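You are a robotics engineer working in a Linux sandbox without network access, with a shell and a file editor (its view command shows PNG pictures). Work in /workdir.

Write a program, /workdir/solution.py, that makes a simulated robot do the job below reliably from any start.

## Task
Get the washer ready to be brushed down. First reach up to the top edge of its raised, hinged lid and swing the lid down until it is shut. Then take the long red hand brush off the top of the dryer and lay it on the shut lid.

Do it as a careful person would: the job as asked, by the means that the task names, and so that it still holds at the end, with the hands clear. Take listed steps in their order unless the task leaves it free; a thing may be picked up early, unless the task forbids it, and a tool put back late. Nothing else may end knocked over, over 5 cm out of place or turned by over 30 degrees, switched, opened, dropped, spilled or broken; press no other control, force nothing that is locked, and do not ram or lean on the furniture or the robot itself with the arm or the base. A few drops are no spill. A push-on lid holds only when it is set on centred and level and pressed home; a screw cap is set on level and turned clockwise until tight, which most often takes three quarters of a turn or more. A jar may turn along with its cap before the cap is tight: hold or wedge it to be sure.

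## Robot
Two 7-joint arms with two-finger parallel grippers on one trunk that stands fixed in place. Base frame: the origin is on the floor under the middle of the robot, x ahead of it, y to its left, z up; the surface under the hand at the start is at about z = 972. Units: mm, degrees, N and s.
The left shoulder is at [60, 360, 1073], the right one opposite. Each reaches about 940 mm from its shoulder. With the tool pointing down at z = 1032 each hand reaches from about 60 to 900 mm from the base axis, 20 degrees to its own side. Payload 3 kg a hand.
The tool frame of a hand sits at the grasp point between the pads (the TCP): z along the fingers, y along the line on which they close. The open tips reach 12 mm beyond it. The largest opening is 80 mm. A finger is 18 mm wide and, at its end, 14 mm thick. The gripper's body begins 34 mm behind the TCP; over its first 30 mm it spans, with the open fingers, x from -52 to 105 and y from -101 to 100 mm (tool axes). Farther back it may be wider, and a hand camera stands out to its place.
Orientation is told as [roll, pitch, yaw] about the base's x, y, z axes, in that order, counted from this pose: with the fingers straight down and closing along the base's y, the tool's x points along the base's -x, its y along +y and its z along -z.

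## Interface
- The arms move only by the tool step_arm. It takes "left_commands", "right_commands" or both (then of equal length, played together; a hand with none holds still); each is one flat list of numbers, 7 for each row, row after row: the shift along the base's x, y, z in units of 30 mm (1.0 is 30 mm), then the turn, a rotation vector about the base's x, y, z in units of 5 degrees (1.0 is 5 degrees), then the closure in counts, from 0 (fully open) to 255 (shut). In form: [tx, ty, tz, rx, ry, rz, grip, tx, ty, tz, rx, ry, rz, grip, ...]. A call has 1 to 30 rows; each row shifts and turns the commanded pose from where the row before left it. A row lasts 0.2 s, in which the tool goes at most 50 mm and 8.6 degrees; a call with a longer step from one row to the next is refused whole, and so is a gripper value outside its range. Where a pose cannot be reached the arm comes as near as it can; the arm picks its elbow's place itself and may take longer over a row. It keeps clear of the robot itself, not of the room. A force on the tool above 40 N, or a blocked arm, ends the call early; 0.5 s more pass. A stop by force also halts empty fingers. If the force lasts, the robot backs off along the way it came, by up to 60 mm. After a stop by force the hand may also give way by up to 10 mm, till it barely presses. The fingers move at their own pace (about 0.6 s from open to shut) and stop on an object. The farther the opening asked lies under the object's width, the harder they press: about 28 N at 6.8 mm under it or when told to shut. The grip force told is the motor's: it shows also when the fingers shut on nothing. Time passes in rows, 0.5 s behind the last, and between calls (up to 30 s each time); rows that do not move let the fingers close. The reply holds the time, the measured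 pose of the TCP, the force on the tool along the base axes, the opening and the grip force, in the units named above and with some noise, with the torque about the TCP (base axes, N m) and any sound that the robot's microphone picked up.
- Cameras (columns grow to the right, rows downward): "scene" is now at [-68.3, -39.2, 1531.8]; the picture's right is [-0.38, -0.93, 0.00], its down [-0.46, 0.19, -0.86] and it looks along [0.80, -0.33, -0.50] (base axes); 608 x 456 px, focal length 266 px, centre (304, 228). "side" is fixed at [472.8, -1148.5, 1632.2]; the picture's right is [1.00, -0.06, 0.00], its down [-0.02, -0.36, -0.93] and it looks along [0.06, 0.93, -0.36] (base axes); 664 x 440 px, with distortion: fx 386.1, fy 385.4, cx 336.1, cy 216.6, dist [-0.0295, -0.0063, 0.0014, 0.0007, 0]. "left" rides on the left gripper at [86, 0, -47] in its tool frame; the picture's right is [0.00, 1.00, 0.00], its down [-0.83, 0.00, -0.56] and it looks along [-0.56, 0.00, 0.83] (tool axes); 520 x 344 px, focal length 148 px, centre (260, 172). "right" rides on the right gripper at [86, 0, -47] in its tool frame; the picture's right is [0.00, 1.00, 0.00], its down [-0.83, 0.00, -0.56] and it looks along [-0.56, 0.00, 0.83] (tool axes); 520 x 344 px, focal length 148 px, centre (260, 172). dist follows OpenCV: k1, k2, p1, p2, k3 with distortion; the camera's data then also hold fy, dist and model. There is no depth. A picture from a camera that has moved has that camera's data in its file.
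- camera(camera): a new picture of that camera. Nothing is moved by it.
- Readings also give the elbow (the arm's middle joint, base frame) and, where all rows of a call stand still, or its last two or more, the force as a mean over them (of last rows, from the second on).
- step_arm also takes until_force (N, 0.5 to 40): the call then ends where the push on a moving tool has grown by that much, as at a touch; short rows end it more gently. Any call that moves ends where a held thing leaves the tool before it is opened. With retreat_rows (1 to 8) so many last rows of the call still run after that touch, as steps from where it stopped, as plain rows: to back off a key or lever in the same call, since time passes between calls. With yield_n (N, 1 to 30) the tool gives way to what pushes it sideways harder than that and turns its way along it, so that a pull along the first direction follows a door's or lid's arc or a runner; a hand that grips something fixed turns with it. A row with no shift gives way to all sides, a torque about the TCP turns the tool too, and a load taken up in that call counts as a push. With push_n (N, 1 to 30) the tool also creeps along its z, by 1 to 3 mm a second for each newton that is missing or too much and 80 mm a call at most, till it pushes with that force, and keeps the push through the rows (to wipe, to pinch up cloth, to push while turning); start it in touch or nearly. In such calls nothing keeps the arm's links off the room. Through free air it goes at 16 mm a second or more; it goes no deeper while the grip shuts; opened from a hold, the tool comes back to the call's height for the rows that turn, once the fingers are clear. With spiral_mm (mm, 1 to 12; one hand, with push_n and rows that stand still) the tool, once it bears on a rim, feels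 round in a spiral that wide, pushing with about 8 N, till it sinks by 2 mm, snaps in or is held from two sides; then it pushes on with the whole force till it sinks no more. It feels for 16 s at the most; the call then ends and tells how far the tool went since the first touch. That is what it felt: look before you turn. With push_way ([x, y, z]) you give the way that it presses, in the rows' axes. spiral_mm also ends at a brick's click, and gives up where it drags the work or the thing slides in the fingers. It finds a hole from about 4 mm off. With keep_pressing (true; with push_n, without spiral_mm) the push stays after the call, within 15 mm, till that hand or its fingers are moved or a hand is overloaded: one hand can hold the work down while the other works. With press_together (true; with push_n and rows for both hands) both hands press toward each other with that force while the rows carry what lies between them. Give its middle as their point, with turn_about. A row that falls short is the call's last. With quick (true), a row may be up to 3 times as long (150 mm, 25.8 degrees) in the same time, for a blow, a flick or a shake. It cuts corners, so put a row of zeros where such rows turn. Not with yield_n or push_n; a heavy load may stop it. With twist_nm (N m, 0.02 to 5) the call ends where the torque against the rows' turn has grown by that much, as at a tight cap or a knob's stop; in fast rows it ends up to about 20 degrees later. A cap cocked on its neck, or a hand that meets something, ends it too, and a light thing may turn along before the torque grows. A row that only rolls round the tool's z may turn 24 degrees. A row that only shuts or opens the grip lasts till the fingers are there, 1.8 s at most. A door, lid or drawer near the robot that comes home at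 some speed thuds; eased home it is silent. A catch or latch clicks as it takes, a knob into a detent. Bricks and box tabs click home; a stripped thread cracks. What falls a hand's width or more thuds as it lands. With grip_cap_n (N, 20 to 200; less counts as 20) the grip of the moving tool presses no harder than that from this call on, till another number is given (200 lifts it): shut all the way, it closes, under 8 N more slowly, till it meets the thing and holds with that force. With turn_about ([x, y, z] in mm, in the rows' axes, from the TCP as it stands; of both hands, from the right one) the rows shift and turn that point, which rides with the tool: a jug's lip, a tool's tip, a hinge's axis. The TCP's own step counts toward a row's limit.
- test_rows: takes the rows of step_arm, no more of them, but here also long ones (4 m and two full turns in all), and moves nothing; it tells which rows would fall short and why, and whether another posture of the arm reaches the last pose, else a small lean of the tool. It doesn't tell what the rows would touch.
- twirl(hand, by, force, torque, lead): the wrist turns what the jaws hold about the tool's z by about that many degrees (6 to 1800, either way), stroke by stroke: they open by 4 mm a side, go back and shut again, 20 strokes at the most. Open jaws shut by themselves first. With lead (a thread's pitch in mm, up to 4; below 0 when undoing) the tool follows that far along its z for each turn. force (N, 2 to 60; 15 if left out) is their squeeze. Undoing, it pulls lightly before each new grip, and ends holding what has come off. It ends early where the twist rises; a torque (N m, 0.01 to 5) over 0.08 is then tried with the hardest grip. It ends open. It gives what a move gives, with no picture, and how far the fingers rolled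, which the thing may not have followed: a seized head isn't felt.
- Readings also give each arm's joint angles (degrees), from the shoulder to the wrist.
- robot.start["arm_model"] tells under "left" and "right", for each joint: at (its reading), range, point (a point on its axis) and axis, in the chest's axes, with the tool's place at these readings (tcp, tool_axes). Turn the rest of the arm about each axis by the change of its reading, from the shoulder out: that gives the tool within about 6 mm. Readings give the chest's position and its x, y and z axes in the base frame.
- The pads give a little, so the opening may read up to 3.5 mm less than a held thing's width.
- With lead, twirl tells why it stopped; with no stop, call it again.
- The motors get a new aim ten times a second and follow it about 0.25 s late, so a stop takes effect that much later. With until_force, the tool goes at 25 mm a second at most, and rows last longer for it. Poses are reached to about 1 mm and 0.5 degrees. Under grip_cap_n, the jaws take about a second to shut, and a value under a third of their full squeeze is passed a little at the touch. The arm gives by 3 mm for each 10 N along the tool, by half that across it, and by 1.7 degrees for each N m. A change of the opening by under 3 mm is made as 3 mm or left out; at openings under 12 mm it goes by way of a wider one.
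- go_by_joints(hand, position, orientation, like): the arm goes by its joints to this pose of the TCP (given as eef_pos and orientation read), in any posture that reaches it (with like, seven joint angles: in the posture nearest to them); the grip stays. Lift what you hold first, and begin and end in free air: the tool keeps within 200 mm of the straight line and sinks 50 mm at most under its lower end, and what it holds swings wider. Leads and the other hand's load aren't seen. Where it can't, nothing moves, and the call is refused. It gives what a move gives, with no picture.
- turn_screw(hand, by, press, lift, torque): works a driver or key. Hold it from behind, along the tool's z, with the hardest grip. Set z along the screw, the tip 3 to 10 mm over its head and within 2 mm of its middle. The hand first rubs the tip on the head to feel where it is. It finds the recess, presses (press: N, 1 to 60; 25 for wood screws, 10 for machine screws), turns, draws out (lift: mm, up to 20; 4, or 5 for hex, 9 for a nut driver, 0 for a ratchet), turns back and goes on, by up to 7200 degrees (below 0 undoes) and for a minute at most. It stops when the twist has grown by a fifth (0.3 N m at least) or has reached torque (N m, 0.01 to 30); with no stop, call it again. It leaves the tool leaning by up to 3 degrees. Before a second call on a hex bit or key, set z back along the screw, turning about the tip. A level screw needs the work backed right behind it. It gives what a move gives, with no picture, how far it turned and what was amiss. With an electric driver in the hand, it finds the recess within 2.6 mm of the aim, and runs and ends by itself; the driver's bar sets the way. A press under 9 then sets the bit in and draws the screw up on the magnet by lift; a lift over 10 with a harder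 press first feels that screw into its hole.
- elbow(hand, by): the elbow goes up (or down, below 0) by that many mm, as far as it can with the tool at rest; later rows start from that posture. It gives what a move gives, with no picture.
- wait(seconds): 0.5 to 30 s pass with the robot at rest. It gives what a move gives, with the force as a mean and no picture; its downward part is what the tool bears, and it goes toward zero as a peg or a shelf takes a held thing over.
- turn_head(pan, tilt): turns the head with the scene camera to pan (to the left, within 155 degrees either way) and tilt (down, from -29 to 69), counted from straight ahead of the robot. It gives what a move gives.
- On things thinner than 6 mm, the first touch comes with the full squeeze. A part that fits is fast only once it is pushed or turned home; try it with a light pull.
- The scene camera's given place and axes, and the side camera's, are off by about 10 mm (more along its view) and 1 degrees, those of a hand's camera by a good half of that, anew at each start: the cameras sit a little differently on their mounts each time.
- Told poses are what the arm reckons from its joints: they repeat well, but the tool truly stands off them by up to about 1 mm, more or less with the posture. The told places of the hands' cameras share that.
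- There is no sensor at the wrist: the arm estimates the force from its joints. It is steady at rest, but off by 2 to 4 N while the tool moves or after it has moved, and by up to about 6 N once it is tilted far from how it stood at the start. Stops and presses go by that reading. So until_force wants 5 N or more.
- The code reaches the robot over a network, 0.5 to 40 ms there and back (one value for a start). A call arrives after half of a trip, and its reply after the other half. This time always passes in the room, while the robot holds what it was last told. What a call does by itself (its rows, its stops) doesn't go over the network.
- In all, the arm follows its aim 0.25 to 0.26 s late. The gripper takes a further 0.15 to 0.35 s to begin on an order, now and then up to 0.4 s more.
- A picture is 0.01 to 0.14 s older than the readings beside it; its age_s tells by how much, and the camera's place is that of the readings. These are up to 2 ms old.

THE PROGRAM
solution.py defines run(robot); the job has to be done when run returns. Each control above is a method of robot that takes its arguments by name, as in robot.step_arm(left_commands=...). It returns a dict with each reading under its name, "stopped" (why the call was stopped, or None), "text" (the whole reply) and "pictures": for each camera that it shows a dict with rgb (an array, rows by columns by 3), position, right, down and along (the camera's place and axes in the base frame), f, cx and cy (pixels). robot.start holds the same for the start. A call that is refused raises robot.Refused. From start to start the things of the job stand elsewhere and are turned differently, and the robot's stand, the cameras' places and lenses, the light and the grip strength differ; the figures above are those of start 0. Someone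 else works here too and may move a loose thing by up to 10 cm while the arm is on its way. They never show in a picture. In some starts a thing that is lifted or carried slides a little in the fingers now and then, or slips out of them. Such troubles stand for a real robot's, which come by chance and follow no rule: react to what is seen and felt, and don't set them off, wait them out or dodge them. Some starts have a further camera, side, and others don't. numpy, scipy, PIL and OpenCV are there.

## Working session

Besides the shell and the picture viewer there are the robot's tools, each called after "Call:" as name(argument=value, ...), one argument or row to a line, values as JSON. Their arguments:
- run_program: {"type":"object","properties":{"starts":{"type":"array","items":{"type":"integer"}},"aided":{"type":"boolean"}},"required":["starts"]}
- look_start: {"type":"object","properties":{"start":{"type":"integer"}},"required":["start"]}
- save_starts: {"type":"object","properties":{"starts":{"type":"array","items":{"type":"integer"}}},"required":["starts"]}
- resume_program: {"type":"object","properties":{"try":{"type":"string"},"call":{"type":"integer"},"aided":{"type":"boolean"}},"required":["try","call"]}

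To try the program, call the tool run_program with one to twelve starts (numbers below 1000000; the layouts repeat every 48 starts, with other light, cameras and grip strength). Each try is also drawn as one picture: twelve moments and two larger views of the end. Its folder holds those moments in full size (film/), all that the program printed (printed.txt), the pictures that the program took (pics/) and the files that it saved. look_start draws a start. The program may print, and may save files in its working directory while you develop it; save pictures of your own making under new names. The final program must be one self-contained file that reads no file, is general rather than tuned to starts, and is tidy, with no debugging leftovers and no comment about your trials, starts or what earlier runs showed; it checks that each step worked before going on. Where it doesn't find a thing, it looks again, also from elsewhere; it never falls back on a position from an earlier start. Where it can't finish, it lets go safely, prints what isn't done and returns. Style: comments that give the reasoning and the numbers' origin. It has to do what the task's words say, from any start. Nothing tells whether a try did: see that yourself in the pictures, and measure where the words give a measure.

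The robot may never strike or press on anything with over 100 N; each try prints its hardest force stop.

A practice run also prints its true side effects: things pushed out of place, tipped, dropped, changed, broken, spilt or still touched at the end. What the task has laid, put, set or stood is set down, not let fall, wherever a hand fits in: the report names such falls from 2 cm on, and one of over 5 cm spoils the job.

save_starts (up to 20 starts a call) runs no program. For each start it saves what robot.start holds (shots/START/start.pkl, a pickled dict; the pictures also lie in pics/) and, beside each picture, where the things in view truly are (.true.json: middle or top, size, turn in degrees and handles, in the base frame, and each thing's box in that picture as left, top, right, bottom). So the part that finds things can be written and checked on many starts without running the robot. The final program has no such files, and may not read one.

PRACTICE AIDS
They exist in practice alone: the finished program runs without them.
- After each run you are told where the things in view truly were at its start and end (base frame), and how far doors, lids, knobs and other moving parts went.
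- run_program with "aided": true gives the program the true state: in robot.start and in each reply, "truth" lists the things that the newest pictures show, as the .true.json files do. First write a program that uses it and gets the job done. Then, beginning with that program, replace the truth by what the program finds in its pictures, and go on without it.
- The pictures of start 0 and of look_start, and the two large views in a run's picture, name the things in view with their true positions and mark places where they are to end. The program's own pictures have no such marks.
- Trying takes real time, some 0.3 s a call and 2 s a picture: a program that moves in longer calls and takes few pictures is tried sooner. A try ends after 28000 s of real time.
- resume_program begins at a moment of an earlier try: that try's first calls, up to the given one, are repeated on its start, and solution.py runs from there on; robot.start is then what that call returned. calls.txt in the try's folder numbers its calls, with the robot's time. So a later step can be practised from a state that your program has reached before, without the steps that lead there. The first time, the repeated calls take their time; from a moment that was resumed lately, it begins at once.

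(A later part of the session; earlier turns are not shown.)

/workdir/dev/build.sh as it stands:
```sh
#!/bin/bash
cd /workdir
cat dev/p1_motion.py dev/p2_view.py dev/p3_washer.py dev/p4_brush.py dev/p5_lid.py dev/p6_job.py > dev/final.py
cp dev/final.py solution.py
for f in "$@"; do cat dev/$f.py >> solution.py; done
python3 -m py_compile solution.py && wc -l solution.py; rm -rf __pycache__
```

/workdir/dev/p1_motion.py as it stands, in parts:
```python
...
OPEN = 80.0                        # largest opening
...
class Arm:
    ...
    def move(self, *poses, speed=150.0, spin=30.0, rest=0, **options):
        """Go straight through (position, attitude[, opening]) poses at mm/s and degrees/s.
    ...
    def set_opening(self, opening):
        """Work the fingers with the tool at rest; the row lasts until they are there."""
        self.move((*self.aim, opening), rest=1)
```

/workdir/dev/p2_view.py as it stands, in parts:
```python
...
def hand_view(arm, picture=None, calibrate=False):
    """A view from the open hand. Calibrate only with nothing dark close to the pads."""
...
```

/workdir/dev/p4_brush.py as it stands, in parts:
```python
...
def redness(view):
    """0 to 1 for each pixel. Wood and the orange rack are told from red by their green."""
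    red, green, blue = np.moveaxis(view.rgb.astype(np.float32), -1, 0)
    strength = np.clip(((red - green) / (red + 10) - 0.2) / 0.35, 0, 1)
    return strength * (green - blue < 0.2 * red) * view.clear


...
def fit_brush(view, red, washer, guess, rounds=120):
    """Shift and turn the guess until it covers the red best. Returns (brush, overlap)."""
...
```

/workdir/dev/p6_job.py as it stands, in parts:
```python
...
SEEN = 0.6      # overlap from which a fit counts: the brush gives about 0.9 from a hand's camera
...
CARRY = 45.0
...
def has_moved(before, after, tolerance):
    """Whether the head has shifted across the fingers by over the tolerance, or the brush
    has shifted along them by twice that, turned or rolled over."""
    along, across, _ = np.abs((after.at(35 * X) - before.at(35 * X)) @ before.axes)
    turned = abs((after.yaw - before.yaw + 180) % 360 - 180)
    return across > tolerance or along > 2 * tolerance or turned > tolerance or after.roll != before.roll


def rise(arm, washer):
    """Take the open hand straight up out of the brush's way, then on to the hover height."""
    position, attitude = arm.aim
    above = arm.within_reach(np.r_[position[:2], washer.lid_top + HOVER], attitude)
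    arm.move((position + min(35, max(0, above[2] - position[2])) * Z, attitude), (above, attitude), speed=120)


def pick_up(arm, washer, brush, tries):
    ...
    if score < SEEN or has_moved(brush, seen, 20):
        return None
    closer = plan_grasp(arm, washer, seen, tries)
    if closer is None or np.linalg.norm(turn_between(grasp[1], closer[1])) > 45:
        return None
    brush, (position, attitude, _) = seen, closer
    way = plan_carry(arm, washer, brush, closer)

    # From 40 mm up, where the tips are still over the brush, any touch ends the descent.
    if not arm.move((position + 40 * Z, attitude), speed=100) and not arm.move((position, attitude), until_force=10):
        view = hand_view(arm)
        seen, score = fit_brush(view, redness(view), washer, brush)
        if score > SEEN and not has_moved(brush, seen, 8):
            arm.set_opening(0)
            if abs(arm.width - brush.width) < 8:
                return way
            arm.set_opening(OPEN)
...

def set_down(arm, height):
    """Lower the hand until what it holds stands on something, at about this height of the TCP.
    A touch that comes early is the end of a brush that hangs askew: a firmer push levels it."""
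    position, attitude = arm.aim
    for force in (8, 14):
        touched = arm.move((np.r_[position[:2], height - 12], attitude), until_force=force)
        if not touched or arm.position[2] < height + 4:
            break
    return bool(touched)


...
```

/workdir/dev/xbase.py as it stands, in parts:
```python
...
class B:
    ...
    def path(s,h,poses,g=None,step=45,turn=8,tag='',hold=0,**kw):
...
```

```bash
cd /workdir && cut -c1-230 runs/011_start0/log.txt
```

```text
find_mount -> ([ -9.6  -5.6 -10.2   0.    0.    0. ], 0.66) [0.3s]
search_opening -> (W([803.6  58.2 984. ],0.00), 0.58) [0.5s]
  2.2 right swing_to [ 473.4 -582.8 1273.2] err[-0.2 -1.  -0.8] F[-1.1, -2.3, 0.2] w79.9 q[-27 -15  -1 105   0  90 -28]  
  4.4 left swing_to [ 554.   119.1 1273.8] err[ 0.4  0.9 -0.2] F[0.4, 0.5, -2.0] w79.9 q[13  0 13 89  0 91 26]  
find_mount -> ([-9.2 -5.2 -9.6  0.   0.   0. ], 0.68) [0.2s]
search_opening -> (W([788.6  58.2 984. ],0.00), 0.59) [0.5s]
fit_opening -> (W([787.2  51.8 982.1],-0.00), 0.94) [0.0s]
  8.1 left swing_to [ 617.1   91.8 1361.9] err[-0.1  0.  -0.2] F[1.6, -0.2, -1.7] w79.9 q[ 24 -13   4 111 -46  34  56]  
find_mount -> ([ -9.2  -4.8 -10.2   0.    0.    0. ], 0.65) [0.2s]
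find_lid_angle -> (92.20, 0.43) [0.1s]
plan_hold -> Hold(85,57) [0.0s]
  11.4 left swing_to [ 649.3  136.3 1373.6] err[-0.4 -0.5  0.2] F[3.5, -0.2, 0.2] w79.9 q[ 21 -11   2 109 -40  30 -42]  
  13.6 left move [ 799.1  136.9 1374. ] err[-0.6  0.1  0.6] F[2.6, 1.5, -1.4] w79.9 q[ 18  16   0  78 -31  32 -54]  
  15.1 left move [ 790.9  136.5 1362.5] err[0. 0. 0.] F[2.4, 2.5, 0.0] w79.9 q[ 18  13   0  82 -33  29 -52] stopped in row 1 (left hand): the force on the tool changed by as much as was asked; the commanded pose now li 
  18.4 left move [ 716.7  137.  1350.4] err[ 1.3  0.2 -0.7] F[1.3, 0.1, -2.4] w79.9 q[ 20   0   0 100 -40  27 -44]  
  22.2 left move [ 613.2  137.3 1346.9] err[ 0.8  0.5 -2. ] F[0.5, 0.4, -3.3] w79.9 q[ 22  -7   3  96 -13  65 -62]  
  24.1 left move [ 585.3  137.  1331.6] err[ 0.6  0.2 -1.3] F[-2.3, 0.7, -2.3] w16.2 q[ 23 -12   3 104 -14  62 -60]  
  25.4 left move [ 585.1  137.  1331.5] err[ 0.4  0.2 -1.4] F[-3.4, 1.6, -1.0] w14.9 q[ 23 -12   4 104 -14  62 -60]  
  26.8 left move [ 585.   136.8 1331.5] err[ 0.3  0.  -1.4] F[-3.6, 2.0, -2.3] w16.8 q[ 23 -12   4 104 -14  62 -60]  
  28.8 left move [ 612.7  136.8 1348.9] err[0.3 0.  0. ] F[-3.3, 0.1, -2.1] w79.9 q[ 22  -7   3  96 -13  65 -62]  
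  33.1 left move [ 421.7  137.2 1075.2] err[ 2.3  0.4 -4. ] F[2.8, -0.9, -8.5] w79.9 q[ 21 -34  14 160 -23  28 -37]  
  35.4 left move [ 413.2  137.  1015. ] err[ 1.9  0.2 -0.9] F[2.2, 1.4, -1.8] w79.9 q[ 14 -29  20 164 -30  17 -29]  
  37.3 left move [ 378.1  136.9 1014.8] err[ 1.8  0.1 -1.1] F[2.9, 0.3, -0.1] w79.9 q[ 20 -35  19 169 -26  21 -29]  
  38.6 left move [ 368.   136.8 1114.9] err[ 1.7  0.  -1. ] F[2.1, 0.5, -1.8] w79.9 q[ 30 -46  12 161 -18  40 -38]  
swing_lid -> True [0.1s]
  40.1 left swing_to [ 415.2  136.7 1132. ] err[-0.  -0.1 -0.1] F[0.5, 0.1, 1.3] w79.9 q[ 32 -24   0 135   0  70 -58]  
  41.8 left move [ 415.1  136.8 1032.1] err[-0.1  0.  -0. ] F[0.3, 0.7, -0.8] w0.0 q[ 32 -19   0 146   0  54 -58]  
  45.7 left move [ 414.9  136.8 1004.2] err[0. 0. 0.] F[-0.3, 2.0, 0.8] w0.0 q[ 32 -17   0 148   0  49 -58] stopped in row 15 (left hand): the force on the tool changed by as much as was asked; the commanded pose now l ['heard: cl
  46.6 left move [ 415.8  136.3 1026.7] err[ 0.6 -0.5  0.6] F[0.7, -0.6, -0.5] w0.0 q[ 32 -19   0 146   0  53 -58]  
  49.5 left move [ 415.6  136.6 1004.1] err[0. 0. 0.] F[0.8, 0.1, -0.5] w0.0 q[ 32 -17   0 148   0  49 -58] stopped in row 12 (left hand): the force on the tool changed by as much as was asked; the commanded pose now l 
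  51.6 left move [ 414.7  136.8 1162.2] err[-0.5  0.   0.1] F[-0.2, 0.0, -1.3] w79.9 q[ 32 -25   0 131   0  74 -58]  
press_lid -> True [0.0s]
  54.1 left swing_to [ 339.6  550.2 1373.2] err[-0.4  0.2  0.2] F[0.8, 0.1, -0.4] w79.9 q[-32 -31  -1 104  -1 107 -33]  
find_mount -> ([ 0.  -1.6  3.2  0.   0.   0. ], 0.60) [0.2s]
search_brush -> (B([ 603.8 -530.5  970.1],19.2,0), 0.92) [0.3s]
plan_grasp -> ([ 636.8 -519.  1021.1], [ 0.  0. 19.], [ 0.  0. 19.]) [0.0s]
  56.1 right swing_to [ 636.6 -518.7 1134.7] err[-0.2  0.3 -0.4] F[-1.1, -1.2, -0.8] w79.9 q[-19   7   4 100  -1  73 -34]  
search_brush -> (B([ 604.1 -534.3  970.1],19.1,0), 0.96) [0.3s]
plan_grasp -> ([ 637.2 -522.9 1021.1], [ 0.  0. 19.], [ 0.  0. 19.]) [0.0s]
plan_carry -> (([ 637.2 -522.9 1066.1], [ 0.  0. 19.]), ([ 617.2 -522.9 1066.1], [ 0.  0. 19.]), ([ 617.2 -522.9 1066.1], [ 0.  0. 34.]), ([ 615.2   71.4 1066.1], [ 0.  0. 34.]), ([ 615.2   71.4 1041.1], [ 0.  0. 34.])) [0.0s]
  58.0 right move [ 637.  -523.2 1060.8] err[-0.2 -0.3 -0.3] F[-0.4, -0.1, -1.0] w79.9 q[-19   9   4 108  -1  63 -34]  
  60.2 right move [ 637.1 -522.9 1021.2] err[-0.1 -0.   0.1] F[-1.6, -0.8, 0.6] w79.9 q[-19  12   4 111  -1  58 -34]  
fit_brush -> (B([ 623.1 -527.3  970.1],19.2,0), 0.86) [0.2s]
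  62.2 right move [ 637.  -523.4 1155. ] err[-0.2 -0.5 -0.1] F[-1.7, -0.1, -0.1] w79.9 q[-19   7   3  97  -1  76 -34]  
search_brush -> (B([ 603.4 -534.1  970.1],19.0,0), 0.96) [0.3s]
plan_grasp -> ([ 636.5 -522.7 1021.1], [ 0.  0. 19.], [ 0.  0. 19.]) [0.0s]
  63.4 right swing_to [ 636.7 -522.9 1135.1] err[ 0.2 -0.2 -0. ] F[-0.4, -1.7, 1.2] w79.9 q[-19   7   3 100  -1  73 -34]  
search_brush -> (B([ 603.5 -534.4  970.1],19.0,0), 0.96) [0.3s]
plan_grasp -> ([ 636.6 -523.  1021.1], [ 0.  0. 19.], [ 0.  0. 19.]) [0.0s]
plan_carry -> (([ 636.6 -523.  1066.1], [ 0.  0. 19.]), ([ 617.2 -523.  1066.1], [ 0.  0. 19.]), ([ 617.2 -523.  1066.1], [ 0.  0. 34.]), ([ 615.2   71.3 1066.1], [ 0.  0. 34.]), ([ 615.2   71.3 1041.1], [ 0.  0. 34.])) [0.0s]
  65.1 right move [ 636.8 -523.  1061.5] err[ 0.2 -0.   0.4] F[-2.0, -0.2, -0.5] w79.9 q[-19   9   3 108  -1  63 -34]  
  67.2 right move [ 636.7 -523.2 1021.5] err[ 0.1 -0.2  0.4] F[-1.5, -1.7, 0.5] w79.9 q[-19  12   3 111  -1  58 -34]  
fit_brush -> (B([ 619.7 -528.6  970.1],18.9,0), 0.86) [0.1s]
  69.3 right move [ 635.8 -523.1 1155.3] err[-0.8 -0.1  0.2] F[-1.1, -0.5, -0.9] w79.9 q[-18   7   3  98   0  76 -34]  
search_brush -> (B([ 603.5 -533.9  970.1],19.0,0), 0.96) [0.3s]
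plan_grasp -> ([ 655.5 -516.  1021.1], [ 0.  0. 19.], [ 0.  0. 19.]) [0.0s]
  70.6 right swing_to [ 655.7 -515.7 1135. ] err[ 0.2  0.3 -0.1] F[-1.0, -1.2, 0.4] w79.9 q[-18  10   3  96  -1  74 -33]  
search_brush -> (B([ 604.2 -534.3  970.1],19.1,0), 0.97) [0.3s]
plan_grasp -> ([ 656.2 -516.3 1021.1], [ 0.  0. 19.], [ 0.  0. 19.]) [0.0s]
plan_carry -> (([ 656.2 -516.3 1066.1], [ 0.  0. 19.]), ([ 617.2 -516.3 1066.1], [ 0.  0. 19.]), ([ 617.2 -516.3 1066.1], [ 0.  0. 34.]), ([ 631.8   82.6 1066.1], [ 0.  0. 34.]), ([ 631.8   82.6 1041.1], [ 0.  0. 34.])) [0.0s]
  72.3 right move [ 656.1 -516.1 1061.8] err[-0.1  0.2  0.7] F[-2.8, -2.2, -0.1] w79.9 q[-17  12   3 104  -1  64 -33]  
  74.4 right move [ 656.4 -516.5 1021.1] err[ 0.2 -0.2 -0. ] F[-2.0, -2.1, 0.4] w79.9 q[-17  14   3 107  -1  59 -33]  
fit_brush -> (B([ 581.7 -542.4  970.1],19.5,0), 0.84) [0.1s]
  76.5 right move [ 655.9 -516.6 1155.1] err[-0.3 -0.3 -0. ] F[-1.0, -0.7, 0.0] w79.9 q[-17  10   3  93  -1  77 -33]  
search_brush -> (B([ 603.6 -534.5  970.1],19.0,0), 0.97) [0.3s]
plan_grasp -> ([ 655.6 -516.6 1021.1], [ 0.  0. 19.], [ 0.  0. 19.]) [0.0s]
  77.7 right swing_to [ 655.9 -516.5 1135.5] err[0.3 0.1 0.4] F[-1.1, -0.5, 0.5] w79.9 q[-17  10   2  96  -1  74 -33]  
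search_brush -> (B([ 603.6 -534.4  970.1],19.1,0), 0.97) [0.3s]
plan_grasp -> ([ 655.6 -516.5 1021.1], [ 0.  0. 19.], [ 0.  0. 19.]) [0.0s]
plan_carry -> (([ 655.6 -516.5 1066.1], [ 0.  0. 19.]), ([ 617.2 -516.5 1066.1], [ 0.  0. 19.]), ([ 617.2 -516.5 1066.1], [ 0.  0. 34.]), ([ 631.8   82.6 1066.1], [ 0.  0. 34.]), ([ 631.8   82.6 1041.1], [ 0.  0. 34.])) [0.0s]
  79.4 right move [ 655.9 -516.7 1060.6] err[ 0.3 -0.2 -0.5] F[-1.2, -2.0, -0.1] w79.9 q[-17  12   2 104  -1  64 -33]  
  81.5 right move [ 655.6 -516.6 1020.7] err[ 0.  -0.1 -0.4] F[-2.2, -0.7, 0.3] w79.9 q[-17  14   2 107  -1  59 -33]  
fit_brush -> (B([ 581.1 -543.   970.1],20.6,0), 0.84) [0.1s]
  83.6 right move [ 655.2 -516.3 1154.9] err[-0.4  0.2 -0.2] F[-1.6, -1.4, 0.2] w79.9 q[-16  10   2  94   0  77 -33]  
search_brush -> (B([ 603.2 -534.6  970.1],19.0,0), 0.97) [0.3s]
plan_grasp -> ([ 617.4 -529.7 1021.1], [ 0.  0. 19.], [ 0.  0. 19.]) [0.0s]
  85.1 right swing_to [ 617.  -529.7 1134.8] err[-0.4 -0.  -0.3] F[-1.1, -1.0, 0.9] w79.9 q[-18   4   1 104   0  72 -36]  
search_brush -> (B([ 603.1 -533.9  970.1],19.0,0), 0.97) [0.3s]
plan_grasp -> ([ 617.3 -529.  1021.1], [ 0.  0. 19.], [ 0.  0. 19.]) [0.0s]
plan_carry -> (([ 617.3 -529.  1066.1], [ 0.  0. 19.]), ([ 617.2 -529.  1066.1], [ 0.  0. 19.]), ([ 617.2 -529.  1066.1], [ 0.  0. 34.]), ([ 598.6   60.2 1066.1], [ 0.  0. 34.]), ([ 598.6   60.2 1041.1], [ 0.  0. 34.])) [0.0s]
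  86.8 right move [ 617.1 -528.8 1061.7] err[-0.2  0.2  0.6] F[-0.8, -0.7, 1.4] w79.9 q[-18   6   1 112   0  62 -36]  
  88.9 right move [ 617.5 -528.9 1021.2] err[0.2 0.1 0.1] F[-0.8, -0.5, -0.3] w79.9 q[-18   9   1 115   0  56 -36]  
fit_brush -> (B([ 629.7 -524.8  970.1],19.1,0), 0.85) [0.2s]
  91.0 right move [ 617.2 -529.1 1154.7] err[-0.1 -0.1 -0.4] F[-2.2, -1.2, 0.8] w79.9 q[-17   4   0 102   0  75 -36]  
search_brush -> (B([ 602.9 -534.1  970.1],19.0,0), 0.97) [0.3s]
plan_grasp -> ([ 617.1 -529.2 1021.1], [ 0.  0. 19.], [ 0.  0. 19.]) [0.0s]
  92.2 right swing_to [ 617.2 -529.1 1135.5] err[0.1 0.1 0.4] F[-1.0, -0.5, 0.9] w79.9 q[-17   4   0 104   0  72 -36]  
search_brush -> (B([ 604.1 -533.8  970.1],19.0,0), 0.97) [0.3s]
plan_grasp -> ([ 618.3 -528.9 1021.1], [ 0.  0. 19.], [ 0.  0. 19.]) [0.0s]
plan_carry -> (([ 618.3 -528.9 1066.1], [ 0.  0. 19.]), ([ 617.2 -528.9 1066.1], [ 0.  0. 19.]), ([ 617.2 -528.9 1066.1], [ 0.  0. 34.]), ([ 598.6   60.2 1066.1], [ 0.  0. 34.]), ([ 598.6   60.2 1041.1], [ 0.  0. 34.])) [0.0s]
  93.9 right move [ 618.2 -528.4 1061.3] err[-0.1  0.5  0.2] F[-1.7, -0.2, 0.7] w79.9 q[-17   7   0 112   0  62 -36]  
  96.0 right move [ 618.4 -528.7 1020.8] err[ 0.1  0.2 -0.3] F[0.4, -0.4, 0.9] w79.9 q[-17   9   0 115   0  56 -36]  
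fit_brush -> (B([ 631.9 -524.3  970.1],19.0,0), 0.85) [0.2s]
  98.1 right move [ 618.2 -528.7 1155.6] err[-0.1  0.2  0.5] F[-1.4, -1.5, -0.2] w79.9 q[-17   4   0 101   0  75 -36]  
search_brush -> (B([ 603.2 -534.4  970.1],19.0,0), 0.97) [0.3s]
plan_grasp -> ([ 678.9 -508.3 1021.1], [ 0.  0. 19.], [ 0.  0. 19.]) [0.0s]
  100.2 right swing_to [ 678.4 -509.1 1135.3] err[-0.5 -0.8  0.2] F[-2.1, -0.8, 0.5] w79.9 q[-15  14   1  91   0  75 -32]  
search_brush -> (B([ 604.1 -534.9  970.1],19.0,0), 0.96) [0.3s]
plan_grasp -> ([ 679.7 -508.8 1021.1], [ 0.  0. 19.], [ 0.  0. 19.]) [0.0s]
plan_carry -> (([ 679.7 -508.8 1066.1], [ 0.  0. 19.]), ([ 617.2 -508.8 1066.1], [ 0.  0. 19.]), ([ 617.2 -508.8 1066.1], [ 0.  0. 34.]), ([ 652.5   96.5 1066.1], [ 0.  0. 34.]), ([ 652.5   96.5 1041.1], [ 0.  0. 34.])) [0.0s]
  102.7 right move [ 680.2 -508.7 1061.6] err[0.5 0.1 0.5] F[-0.1, -1.7, -1.0] w79.9 q[-14  16   1  98   0  66 -32]  
  104.8 right move [ 679.5 -508.5 1021.7] err[-0.2  0.3  0.6] F[-1.0, -0.9, -1.0] w79.9 q[-14  18   1 102   0  60 -32]  
fit_brush -> (B([ 598.4 -536.7  970.1],19.4,0), 0.90) [0.1s]
  106.6 right move [ 679.5 -508.5 1021. ] err[-0.2  0.3 -0.1] F[-1.1, -0.7, -1.1] w36.0 q[-14  18   1 102   0  60 -32]  
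  107.8 right move [ 679.8 -508.9 1066.7] err[ 0.1 -0.1  0.6] F[0.4, -0.7, -3.3] w36.0 q[-14  16   1  98   0  66 -32]  
  115.2 right move [ 654.4   96.3 1066.8] err[ 1.9 -0.2  0.7] F[-1.4, -2.5, -2.7] w36.0 q[ 27  42  18  59 -13  81   9]  
  117.2 right move [ 654.5   97.  1041.1] err[0. 0. 0.] F[0.0, -0.9, -1.1] w36.0 q[ 26  42  18  63 -13  77   9] stopped in row 2 (right hand): the force on the tool changed by as much as was asked; the commanded pose now l 
set_down -> True [0.0s]
  118.7 right move [ 654.    97.3 1041.4] err[-0.5  0.3  0.3] F[-0.5, -2.0, 0.2] w79.9 q[ 26  42  18  63 -13  77   9]  
  120.5 right move [ 641.4   87.8 1154.3] err[-1.2 -0.1 -0.8] F[-1.9, -1.4, 0.3] w79.9 q[ 28  41  18  48 -12  93   8]  
carry -> True [0.0s]
search_brush -> (B([588.1  51.9 990.1],34.0,0), 0.96) [0.3s]
  121.6 left swing_to [ 340.4  549.9 1372.9] err[ 0.4 -0.1 -0.1] F[1.2, 0.1, -1.9] w79.9 q[-32 -31  -1 104  -1 107 -34]  
  124.8 right swing_to [ 457.5 -587.9 1272.1] err[ 0.3  0.3 -0. ] F[-1.8, -1.5, -0.3] w79.9 q[-29 -17  -1 107   0  90 -30]  
```

View /workdir/runs/011_start0/film.png

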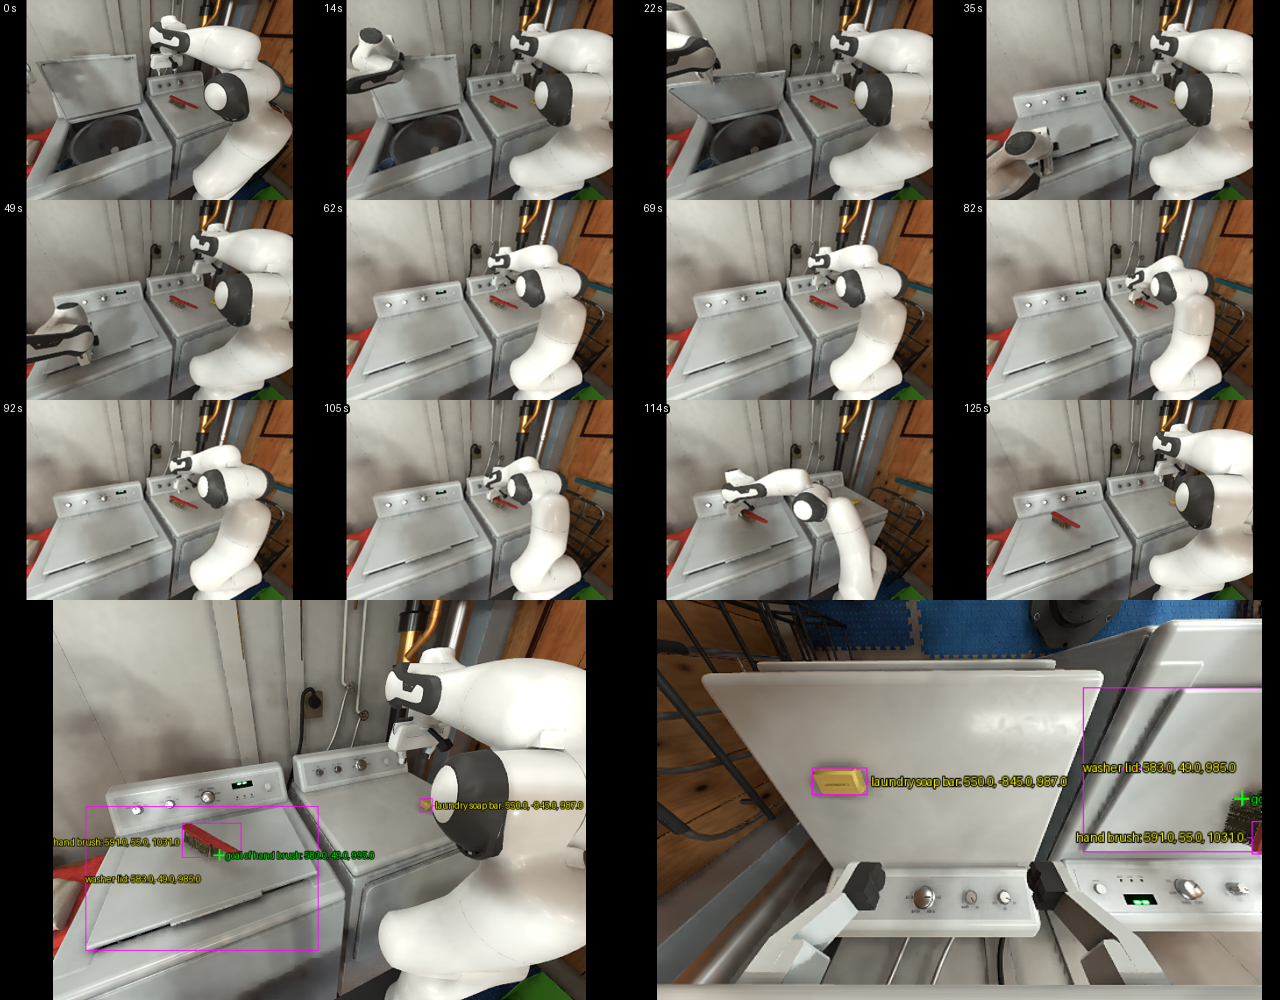

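```bash
cd /workdir && python3 - <<'EOF'
s=open('dev/p6_job.py').read()
a=s.index("    # From 40 mm up");b=s.index("def set_down")
s=s[:a]+'''    # At 45 mm up the tips are just over the brush; from there on, any touch ends the descent.
    if not arm.move((position + CARRY * Z, attitude), speed=100):
        view = hand_view(arm)
        seen, score = fit_brush(view, redness(view), washer, brush)
        if score > SEEN and not has_moved(brush, seen, 8) and not arm.move((position, attitude), until_force=10):
            arm.set_opening(0)
            if abs(arm.width - brush.width) < 8:
                return way
            arm.set_opening(OPEN)
    rise(arm, washer)
    return None


'''+s[b:]
open('dev/p6_job.py','w').write(s)
s=open('dev/p3_washer.py').read()
s=s.replace("-37.4","-38.8")
open('dev/p3_washer.py','w').write(s)
EOF
dev/build.sh dbg
cat > dev/rep.py <<'EOF'
import sys,glob,re,os
# compact report of the logs of one run
for d in sorted(glob.glob(f'/workdir/runs/{sys.argv[1]}_*'),key=lambda d:int(d.split('start')[-1])):
    L=open(d+'/log.txt').read().split('\n');o=[]
    for l in L:
        m=re.match(r'(\w+) -> (.*) \[[\d.]+s\]$',l)
        if m:
            n,v=m.groups();v=re.sub(r'\s+',' ',v)
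            if n=='fit_opening':o.append('W'+v[3:])
            elif n=='find_lid_angle':o.append('ang'+v)
            elif n in('swing_lid','press_lid','carry','set_down'):o.append(n+':'+v[0])
            elif n=='search_brush':o.append('S'+v[3:].replace('[ ','[').replace(')',''))
            elif n=='fit_brush':o.append('F'+v[3:].replace('[ ','[').replace(')',''))
        elif 'heard' in l: o.append('<'+l.split()[0]+' '+l[l.index('heard'):][7:-2]+'>')
        elif 'stopped' in l and 'as was asked' not in l: o.append('!!'+l.split()[0]+l[l.index('stopped'):][7:])
    print(os.path.basename(d),*o,'\n')
EOF
```

```text
932 solution.py
```

Call:
run_program(
  starts=[1,2,3,4,5,6,7,8],
)

```text
start 1: the program ran to its end; ended at 80 s after 41 calls; force stops 0; side effects: none; picture: runs/012_start1/film.png
truly, at the start (base frame, mm): washer lid middle [796.0, 49.0, 1189.0], turned to 92.0 degrees (shut 0.0, open 104.0); hand brush middle [661.0, -484.0, 1011.0], turned -1.0 degrees; washer load size dial middle [858.0, 295.0, 1058.0], turned to 60.0 degrees (shut 0.0, open 120.0); dryer heat dial middle [904.0, -456.0, 1058.0], turned to 0.0 degrees (shut 0.0, open 120.0)
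truly, at the end (base frame, mm): washer lid middle [583.0, 49.0, 985.0], turned to -0.0 degrees (shut 0.0, open 104.0); hand brush middle [589.0, 51.0, 1031.0], turned -31.0 degrees; laundry soap bar middle [725.0, -650.0, 987.0], turned -90.0 degrees
truly, parts that move: washer lid turns from 0 (shut) to 104 (open) degrees: 92 at the start, -0 to 92 on the way, -0 at the end; washer load size dial turns from 0 (shut) to 120 (open) degrees: 60 at the start, 60 to 60 on the way, 60 at the end; dryer heat dial turns from 0 (shut) to 120 (open) degrees: 0 at the start, 0 to 0 on the way, 0 at the end; dryer wrinkle care dial turns from 0 (shut) to 60 (open) degrees: 0 at the start, 0 to 0 on the way, 0 at the end; dryer timer dial turns from 0 (shut) to 180 (open) degrees: -0 at the start, -0 to -0 on the way, -0 at the end; washer start button slides from 0 (shut) to 5 (open) mm: -0 at the start, -0 to -0 on the way, -0 at the end; dryer start button slides from 0 (shut) to 5 (open) mm: -0 at the start, -0 to -0 on the way, -0 at the end; washer cycle dial turns from 0 (shut) to 250 (open) degrees: 0 at the start, 0 to 0 on the way, 0 at the end
Done: the lid is shut and the brush lies on it.

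start 2: the program ran to its end; ended at 81 s after 40 calls; force stops 0; side effects: none; picture: runs/012_start2/film.png
truly, at the start (base frame, mm): washer lid middle [796.0, 49.0, 1189.0], turned to 92.0 degrees (shut 0.0, open 104.0); hand brush middle [506.0, -493.0, 1011.0], turned 173.0 degrees; washer load size dial middle [858.0, 295.0, 1058.0], turned to 60.0 degrees (shut 0.0, open 120.0); dryer heat dial middle [904.0, -456.0, 1058.0], turned to 0.0 degrees (shut 0.0, open 120.0); laundry soap bar middle [610.0, -650.0, 987.0], turned -90.0 degrees
truly, at the end (base frame, mm): washer lid middle [583.0, 49.0, 985.0], turned to -0.0 degrees (shut 0.0, open 104.0); hand brush middle [594.0, 45.0, 1031.0], turned 143.0 degrees; laundry soap bar middle [610.0, -650.0, 987.0], turned -90.0 degrees
truly, parts that move: washer lid turns from 0 (shut) to 104 (open) degrees: 92 at the start, -0 to 92 on the way, -0 at the end; washer load size dial turns from 0 (shut) to 120 (open) degrees: 60 at the start, 60 to 60 on the way, 60 at the end; dryer heat dial turns from 0 (shut) to 120 (open) degrees: 0 at the start, 0 to 0 on the way, 0 at the end; dryer wrinkle care dial turns from 0 (shut) to 60 (open) degrees: 0 at the start, 0 to 0 on the way, 0 at the end; washer cycle dial turns from 0 (shut) to 250 (open) degrees: 0 at the start, 0 to 0 on the way, 0 at the end; washer temperature dial turns from 0 (shut) to 120 (open) degrees: 0 at the start, 0 to 0 on the way, 0 at the end; washer start button slides from 0 (shut) to 5 (open) mm: -0 at the start, -0 to -0 on the way, -0 at the end
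Done: the lid is shut and the brush lies on it.

start 3: the program ran to its end; ended at 82 s after 41 calls; force stops 0; side effects: none; picture: runs/012_start3/film.png
truly, at the start (base frame, mm): washer lid middle [846.0, 49.0, 1189.0], turned to 92.0 degrees (shut 0.0, open 104.0); hand brush middle [845.0, -502.0, 1011.0], turned 124.0 degrees; laundry soap bar middle [647.0, -650.0, 987.0], turned -90.0 degrees
truly, at the end (base frame, mm): washer lid middle [633.0, 49.0, 985.0], turned to -0.0 degrees (shut 0.0, open 104.0); hand brush middle [634.0, 53.0, 1031.0], turned 124.0 degrees; laundry soap bar middle [647.0, -650.0, 987.0], turned -90.0 degrees
truly, parts that move: washer lid turns from 0 (shut) to 104 (open) degrees: 92 at the start, 0 to 92 on the way, -0 at the end; dryer heat dial turns from 0 (shut) to 120 (open) degrees: 0 at the start, 0 to 0 on the way, 0 at the end; dryer wrinkle care dial turns from 0 (shut) to 60 (open) degrees: 0 at the start, 0 to 0 on the way, 0 at the end; dryer timer dial turns from 0 (shut) to 180 (open) degrees: -0 at the start, -0 to -0 on the way, -0 at the end; washer start button slides from 0 (shut) to 5 (open) mm: -0 at the start, -0 to -0 on the way, -0 at the end; dryer start button slides from 0 (shut) to 5 (open) mm: -0 at the start, -0 to -0 on the way, -0 at the end
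Done: the lid is shut and the brush lies on it.

start 4: the program ran to its end; ended at 101 s after 53 calls; force stops 0; side effects: none; picture: runs/012_start4/film.png
truly, at the start (base frame, mm): washer lid middle [896.0, 349.0, 1189.0], turned to 92.0 degrees (shut 0.0, open 104.0); hand brush middle [575.0, -257.0, 1011.0], turned 87.0 degrees; laundry soap bar middle [650.0, -506.0, 987.0], turned -90.0 degrees
truly, at the end (base frame, mm): washer lid middle [683.0, 349.0, 985.0], turned to -0.0 degrees (shut 0.0, open 104.0); hand brush middle [687.0, 353.0, 1031.0], turned 102.0 degrees; laundry soap bar middle [650.0, -506.0, 987.0], turned -90.0 degrees
truly, parts that move: washer lid turns from 0 (shut) to 104 (open) degrees: 92 at the start, -0 to 92 on the way, -0 at the end; washer load size dial turns from 0 (shut) to 120 (open) degrees: 60 at the start, 60 to 60 on the way, 60 at the end; washer start button slides from 0 (shut) to 5 (open) mm: -0 at the start, -0 to -0 on the way, -0 at the end; dryer wrinkle care dial turns from 0 (shut) to 60 (open) degrees: 0 at the start, 0 to 0 on the way, 0 at the end; dryer heat dial turns from 0 (shut) to 120 (open) degrees: 0 at the start, 0 to 0 on the way, 0 at the end; dryer door turns from 0 (shut) to 115 (open) degrees: 0 at the start, 0 to 0 on the way, 0 at the end; washer temperature dial turns from 0 (shut) to 120 (open) degrees: -0 at the start, -0 to -0 on the way, -0 at the end
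Done: the lid is shut and the brush lies on it.

start 5: the program ran to its end; ended at 124 s after 75 calls; force stops 0; side effects: none; picture: runs/012_start5/film.png
truly, at the start (base frame, mm): washer lid middle [796.0, -1.0, 1189.0], turned to 92.0 degrees (shut 0.0, open 104.0); hand brush middle [670.0, -689.0, 1011.0], turned 48.0 degrees; washer start button middle [862.0, -240.0, 1056.0], slid to -0.0 (shut 0.0, open 5.0); dryer heat dial middle [904.0, -506.0, 1058.0], turned to 0.0 degrees (shut 0.0, open 120.0)
truly, at the end (base frame, mm): washer lid middle [583.0, -1.0, 985.0], turned to -0.0 degrees (shut 0.0, open 104.0); hand brush middle [597.0, -2.0, 1010.0], turned 41.0 degrees; laundry soap bar middle [514.0, -700.0, 987.0], turned -90.0 degrees
truly, parts that move: washer lid turns from 0 (shut) to 104 (open) degrees: 92 at the start, -0 to 92 on the way, -0 at the end; washer start button slides from 0 (shut) to 5 (open) mm: -0 at the start, -0 to -0 on the way, -0 at the end; dryer heat dial turns from 0 (shut) to 120 (open) degrees: 0 at the start, 0 to 0 on the way, 0 at the end; dryer wrinkle care dial turns from 0 (shut) to 60 (open) degrees: 0 at the start, 0 to 0 on the way, 0 at the end; dryer timer dial turns from 0 (shut) to 180 (open) degrees: -0 at the start, -0 to -0 on the way, -0 at the end; dryer start button slides from 0 (shut) to 5 (open) mm: -0 at the start, -0 to -0 on the way, -0 at the end; washer cycle dial turns from 0 (shut) to 250 (open) degrees: 0 at the start, 0 to 0 on the way, 0 at the end; washer temperature dial turns from 0 (shut) to 120 (open) degrees: 0 at the start, 0 to 0 on the way, 0 at the end
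Done: the lid is shut and the brush lies on it.

start 6: the program ran to its end; ended at 80 s after 40 calls; force stops 0; side effects: none; picture: runs/012_start6/film.png
truly, at the start (base frame, mm): washer lid middle [896.0, 249.0, 1189.0], turned to 92.0 degrees (shut 0.0, open 104.0); hand brush middle [854.0, -242.0, 1011.0], turned -105.0 degrees; laundry soap bar middle [650.0, -362.0, 987.0], turned -90.0 degrees
truly, at the end (base frame, mm): washer lid middle [683.0, 249.0, 985.0], turned to -0.0 degrees (shut 0.0, open 104.0); hand brush middle [630.0, 203.0, 1031.0], turned -104.0 degrees; laundry soap bar middle [650.0, -362.0, 987.0], turned -90.0 degrees
truly, parts that move: washer lid turns from 0 (shut) to 104 (open) degrees: 92 at the start, -0 to 92 on the way, -0 at the end; washer load size dial turns from 0 (shut) to 120 (open) degrees: 60 at the start, 60 to 60 on the way, 60 at the end; dryer heat dial turns from 0 (shut) to 120 (open) degrees: 0 at the start, 0 to 0 on the way, 0 at the end; dryer wrinkle care dial turns from 0 (shut) to 60 (open) degrees: 0 at the start, 0 to 0 on the way, 0 at the end; dryer timer dial turns from 0 (shut) to 180 (open) degrees: -0 at the start, -0 to -0 on the way, -0 at the end; washer start button slides from 0 (shut) to 5 (open) mm: -0 at the start, -0 to -0 on the way, -0 at the end; dryer start button slides from 0 (shut) to 5 (open) mm: -0 at the start, -0 to -0 on the way, -0 at the end; washer cycle dial turns from 0 (shut) to 250 (open) degrees: 0 at the start, 0 to 0 on the way, 0 at the end
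Done: the lid is shut and the brush lies on it.

start 7: the program ran to its end; ended at 119 s after 67 calls; force stops 0; side effects: none; picture: runs/012_start7/film.png
truly, at the start (base frame, mm): washer lid middle [896.0, 349.0, 1189.0], turned to 92.0 degrees (shut 0.0, open 104.0); hand brush middle [863.0, -394.0, 1011.0], turned 75.0 degrees; laundry soap bar middle [650.0, -489.0, 987.0], turned -90.0 degrees
truly, at the end (base frame, mm): washer lid middle [683.0, 349.0, 985.0], turned to -0.0 degrees (shut 0.0, open 104.0); hand brush middle [696.0, 355.0, 1010.0], turned 74.0 degrees; laundry soap bar middle [650.0, -489.0, 987.0], turned -90.0 degrees
truly, parts that move: washer lid turns from 0 (shut) to 104 (open) degrees: 92 at the start, -0 to 92 on the way, -0 at the end; washer load size dial turns from 0 (shut) to 120 (open) degrees: 60 at the start, 60 to 60 on the way, 60 at the end; washer start button slides from 0 (shut) to 5 (open) mm: -0 at the start, -0 to -0 on the way, -0 at the end; dryer timer dial turns from 0 (shut) to 180 (open) degrees: -0 at the start, -0 to -0 on the way, -0 at the end; dryer wrinkle care dial turns from 0 (shut) to 60 (open) degrees: 0 at the start, 0 to 0 on the way, 0 at the end; dryer heat dial turns from 0 (shut) to 120 (open) degrees: 0 at the start, 0 to 0 on the way, 0 at the end; dryer start button slides from 0 (shut) to 5 (open) mm: -0 at the start, -0 to -0 on the way, -0 at the end; dryer drum turns from 0 (shut) to 360 (open) degrees: 0 at the start, 0 to 0 on the way, 0 at the end
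Done: the lid is shut and the brush lies on it.

start 8: the program ran to its end; ended at 153 s after 111 calls; force stops 1, the hardest at 40 N; side effects: none; picture: runs/012_start8/film.png
truly, at the start (base frame, mm): washer lid middle [796.0, 49.0, 1189.0], turned to 92.0 degrees (shut 0.0, open 104.0); hand brush middle [704.0, -730.0, 1011.0], turned -115.0 degrees; washer load size dial middle [858.0, 295.0, 1058.0], turned to 60.0 degrees (shut 0.0, open 120.0); dryer heat dial middle [904.0, -456.0, 1058.0], turned to 0.0 degrees (shut 0.0, open 120.0)
truly, at the end (base frame, mm): washer lid middle [583.0, 49.0, 985.0], turned to -0.0 degrees (shut 0.0, open 104.0); hand brush middle [568.0, -362.0, 1003.0], turned -132.0 degrees; laundry soap bar middle [550.0, -770.0, 987.0], turned -90.0 degrees
truly, parts that move: washer lid turns from 0 (shut) to 104 (open) degrees: 92 at the start, -0 to 92 on the way, -0 at the end; washer load size dial turns from 0 (shut) to 120 (open) degrees: 60 at the start, 60 to 60 on the way, 60 at the end; dryer heat dial turns from 0 (shut) to 120 (open) degrees: 0 at the start, 0 to 0 on the way, 0 at the end; dryer timer dial turns from 0 (shut) to 180 (open) degrees: -0 at the start, -0 to -0 on the way, -0 at the end; dryer start button slides from 0 (shut) to 5 (open) mm: -0 at the start, -0 to -0 on the way, -0 at the end; dryer wrinkle care dial turns from 0 (shut) to 60 (open) degrees: 0 at the start, 0 to 0 on the way, 0 at the end; washer start button slides from 0 (shut) to 5 (open) mm: -0 at the start, -0 to -0 on the way, -0 at the end; washer cycle dial turns from 0 (shut) to 250 (open) degrees: 0 at the start, 0 to 0 on the way, 0 at the end
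Not done: the lid is shut, but the brush is not laid on it (the brush did not come to lie on the lid).
```

```bash
cd /workdir && python3 dev/rep.py 012 | cut -c1-2200
```

```text
012_start1 W[786.1 51.1 985. ],-0.08), 0.97) ang(92.60, 0.38) swing_lid:T <44.5 click> press_lid:T S[662.5 -485.7 973. ],-1.6,0, 0.89 S[657.9 -484.4 973. ],-1.1,0, 0.97 F[658. -484.4 973. ],-1.1,0, 0.97 set_down:T carry:T S[585.9 51.4 993. ],-31.0,0, 0.97 

012_start2 W[790.9 50.8 986.2],0.29), 0.92) ang(91.80, 0.35) swing_lid:T <46.0 click> press_lid:T S[498.8 -495. 974.2],173.3,0, 0.94 S[500.6 -493.6 974.2],173.3,0, 0.96 F[501.2 -493.2 974.2],173.2,0, 0.96 set_down:T carry:T S[589.1 46.7 994.2],143.5,0, 0.95 

012_start3 W[837.1 51.3 985.3],0.23), 0.90) ang(92.20, 0.48) swing_lid:T <44.9 click> press_lid:T S[843.2 -500.5 973.3],125.2,0, 0.91 S[847. -505.9 973.3],124.4,0, 0.95 F[846.7 -505.4 973.3],124.2,0, 0.91 set_down:T carry:T S[634.5 51.1 993.3],124.5,0, 0.96 

012_start4 W[887.2 350.1 982.9],-0.11), 0.95) ang(92.20, 0.52) swing_lid:T <45.2 click> press_lid:T S[576.3 -254.1 970.9],87.2,0, 0.94 S[572.9 -257.4 970.9],87.3,0, 0.95 F[573.2 -258.1 970.9],87.3,0, 0.94 set_down:T carry:T S[556.2 203.3 990.9],102.2,0, 0.95 S[559.1 202.3 990.9],101.8,0, 0.95 F[559.3 202. 990.9],101.8,0, 0.92 set_down:T carry:T S[687.6 351.2 990.9],101.8,0, 0.95 

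012_start5 W[786.6 -0.4 984.8],-0.26), 0.94) ang(92.20, 0.42) swing_lid:T <44.9 click> press_lid:T S[663.5 -685.6 972.8],48.0,0, 0.91 S[665.3 -690.9 972.8],47.5,0, 0.96 F[666.1 -690.5 972.8],47.7,0, 0.93 !!71.7 in row 4 (right hand): the held thing left the tool; the commanded pose is now the measured one  carry:F S[561.5 -54.4 992.8],40.4,90, 0.91 S[561.3 -54.4 992.8],40.8,90, 0.92 F[561.5 -55.7 992.8],40.7,90, 0.90 !!84.1 in row 2 (right hand): the held thing left the tool; the commanded pose is now the measured one  set_down:T carry:F S[586.8 -88.2 992.8],41.3,90, 0.90 S[587.5 -86.8 992.8],41.9,90, 0.92 F[588.8 -88. 992.8],41.4,90, 0.91 !!100.4 in row 6 (right hand): the held thing left the tool; the commanded pose is now the measured one  carry:F S[589.1 -50.3 992.8],40.3,90, 0.88 S[589.4 -49.6 992.8],41.1,90, 0.92 F[590.3 -50.7 992.8],41.0,90, 0.90 set_down:T carry:T S[585.6 0.3 992.8],41.1,90, 0.92 

012_start6 W[886.9 253.4 983.6],0.45), 0.96) ang(92.20, 0.39) swing_lid:T <46.0 click> press_lid:T S[853.4 -241.2 971.6],-105.1,0, 0.86 S[852.2 -245.7 971.6],-104.4,0, 0.94 F[852.9 -244.9 971.6],-104.4,0, 0.93 set_down:T carry:T S[628.3 200.4 991.6],-104.3,0, 0.94 

012_start7 W[887.2 354.3 985.5],0.20), 0.98) ang(92.00, 0.22) swing_lid:T <43.6 click> press_lid:T S[860. -389.3 973.5],75.0,0, 0.88 S[861.5 -396.5 973.5],75.6,0, 0.95 F[861.6 -396.2 973.5],75.6,0, 0.89 set_down:T carry:T S[556.6 193.5 993.5],75.0,90, 0.88 S[559.5 191. 993.5],74.5,90, 0.93 F[558.1 189.9 993.5],74.4,90, 0.91 !!93.4 in row 11 (left hand): the held thing left the tool; the commanded pose is now the measured one  set_down:T carry:F S[674.3 320.4 993.5],73.8,90, 0.93 S[674.5 320.2 993.5],74.0,90, 0.93 F[673.9 320.8 993.5],73.9,90, 0.92 set_down:T carry:T S[690.4 354.2 993.5],74.2,90, 0.93 

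012_start8 W[789. 53.7 983.4],0.29), 0.93) ang(92.20, 0.37) swing_lid:T <43.9 click> press_lid:T S[700.6 -730.6 971.4],-115.4,0, 0.90 S[702.4 -733. 971.4],-115.2,0, 0.93 F[702.4 -732.5 971.4],-115.1,0, 0.92 !!66.6 in row 21 (right hand): the held thing left the tool; the commanded pose is now the measured one  carry:F S[695.6 -259.6 971.4],-134.7,90, 0.46 S[579.8 -370.7 971.4],48.2,-90, 0.62 S[690.5 -258. 971.4],-131.2,90, 0.45 S[689.1 -259.5 971.4],-131.3,90, 0.45 S[579.5 -370.4 971.4],48.6,-90, 0.61 S[690.4 -258.5 971.4],-131.4,90, 0.44 S[689.1 -259.2 971.4],-131.4,90, 0.45 S[578.5 -371.2 971.4],48.8,-90, 0.61 S[572.7 -355.8 971.4],-132.2,180, 0.46 S[572.8 -355.5 971.4],-132.2,180, 0.46 S[576.2 -373.4 971.4],48.8,-90, 0.62 S[684.5 -265.2 971.4],-131.8,90, 0.46 S[684.8 -264.9 971.4],-131.7,90, 0.46 S[579.6 -369.9 971.4],48.8,-90, 0.62 S[692. -255.1 971.4],-131.0,90, 0.43 S[692.3 -255.4 971.4],-131.0,90, 0.43 S[578.6 -370.2 971.4],48.9,-90, 0.62 S[693.6 -254.3 971.4],-131.0,90, 0.43 S[691.9 -255.6 971.4],-131.0,90, 0.43 S[579.1 -371.1 971.4],48.7,-90, 0.62 S[571.3 -356.5 971.4],-132.5,180, 0.50 S[570.9 -356.6 971.4],-132.9,180, 0.50 S[543. -336.6 971.4],41.3,90, 0.63 S[548.6 -339.3 971.4],-130.6,-90, 0.60 S[548.1 -339.8 971.4],-130.4,-90, 0.61 S[278.3 469.4 971.4],-78.9,180, 0.68 S[278.9 462.1 971.4],-78.3,180, 0.68 Sne, 0.00 Sne, 0.00 S[569.2 -357.7 971.4],48.0,180, 0.79 S[545.9 -341.4 971.4],-131.3,-90, 0.48 S[546.1 -341.4 971.4],-131.3,-90, 0.48 S[579. -370.5 971.4],48.8,-90, 0.62 S[576. -352.1 971.4],-132.4,180, 0.47 S[572.5 -355.9 971.4],-132.2,180, 0.48 S[578.7 -371.3 971.4],48.5,-90, 0.61 S[694.7 -253.5 971.4],-131.6,90, 0.43 S[693.4 -254. 971.4],-131.0,90, 0.44 S[578.7 -371.3 971.4],48.3,-90, 0.62 S[695.1 -252.9 971.4],-131.0,90, 0.43 S[693.8 -253.9 971.4],-131.1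,90, 0.43 S[578.8 -371. 971.4],49.0,-90, 0.62 S[571.8 -356.7 971.4],-132.6,180, 0.50 
```

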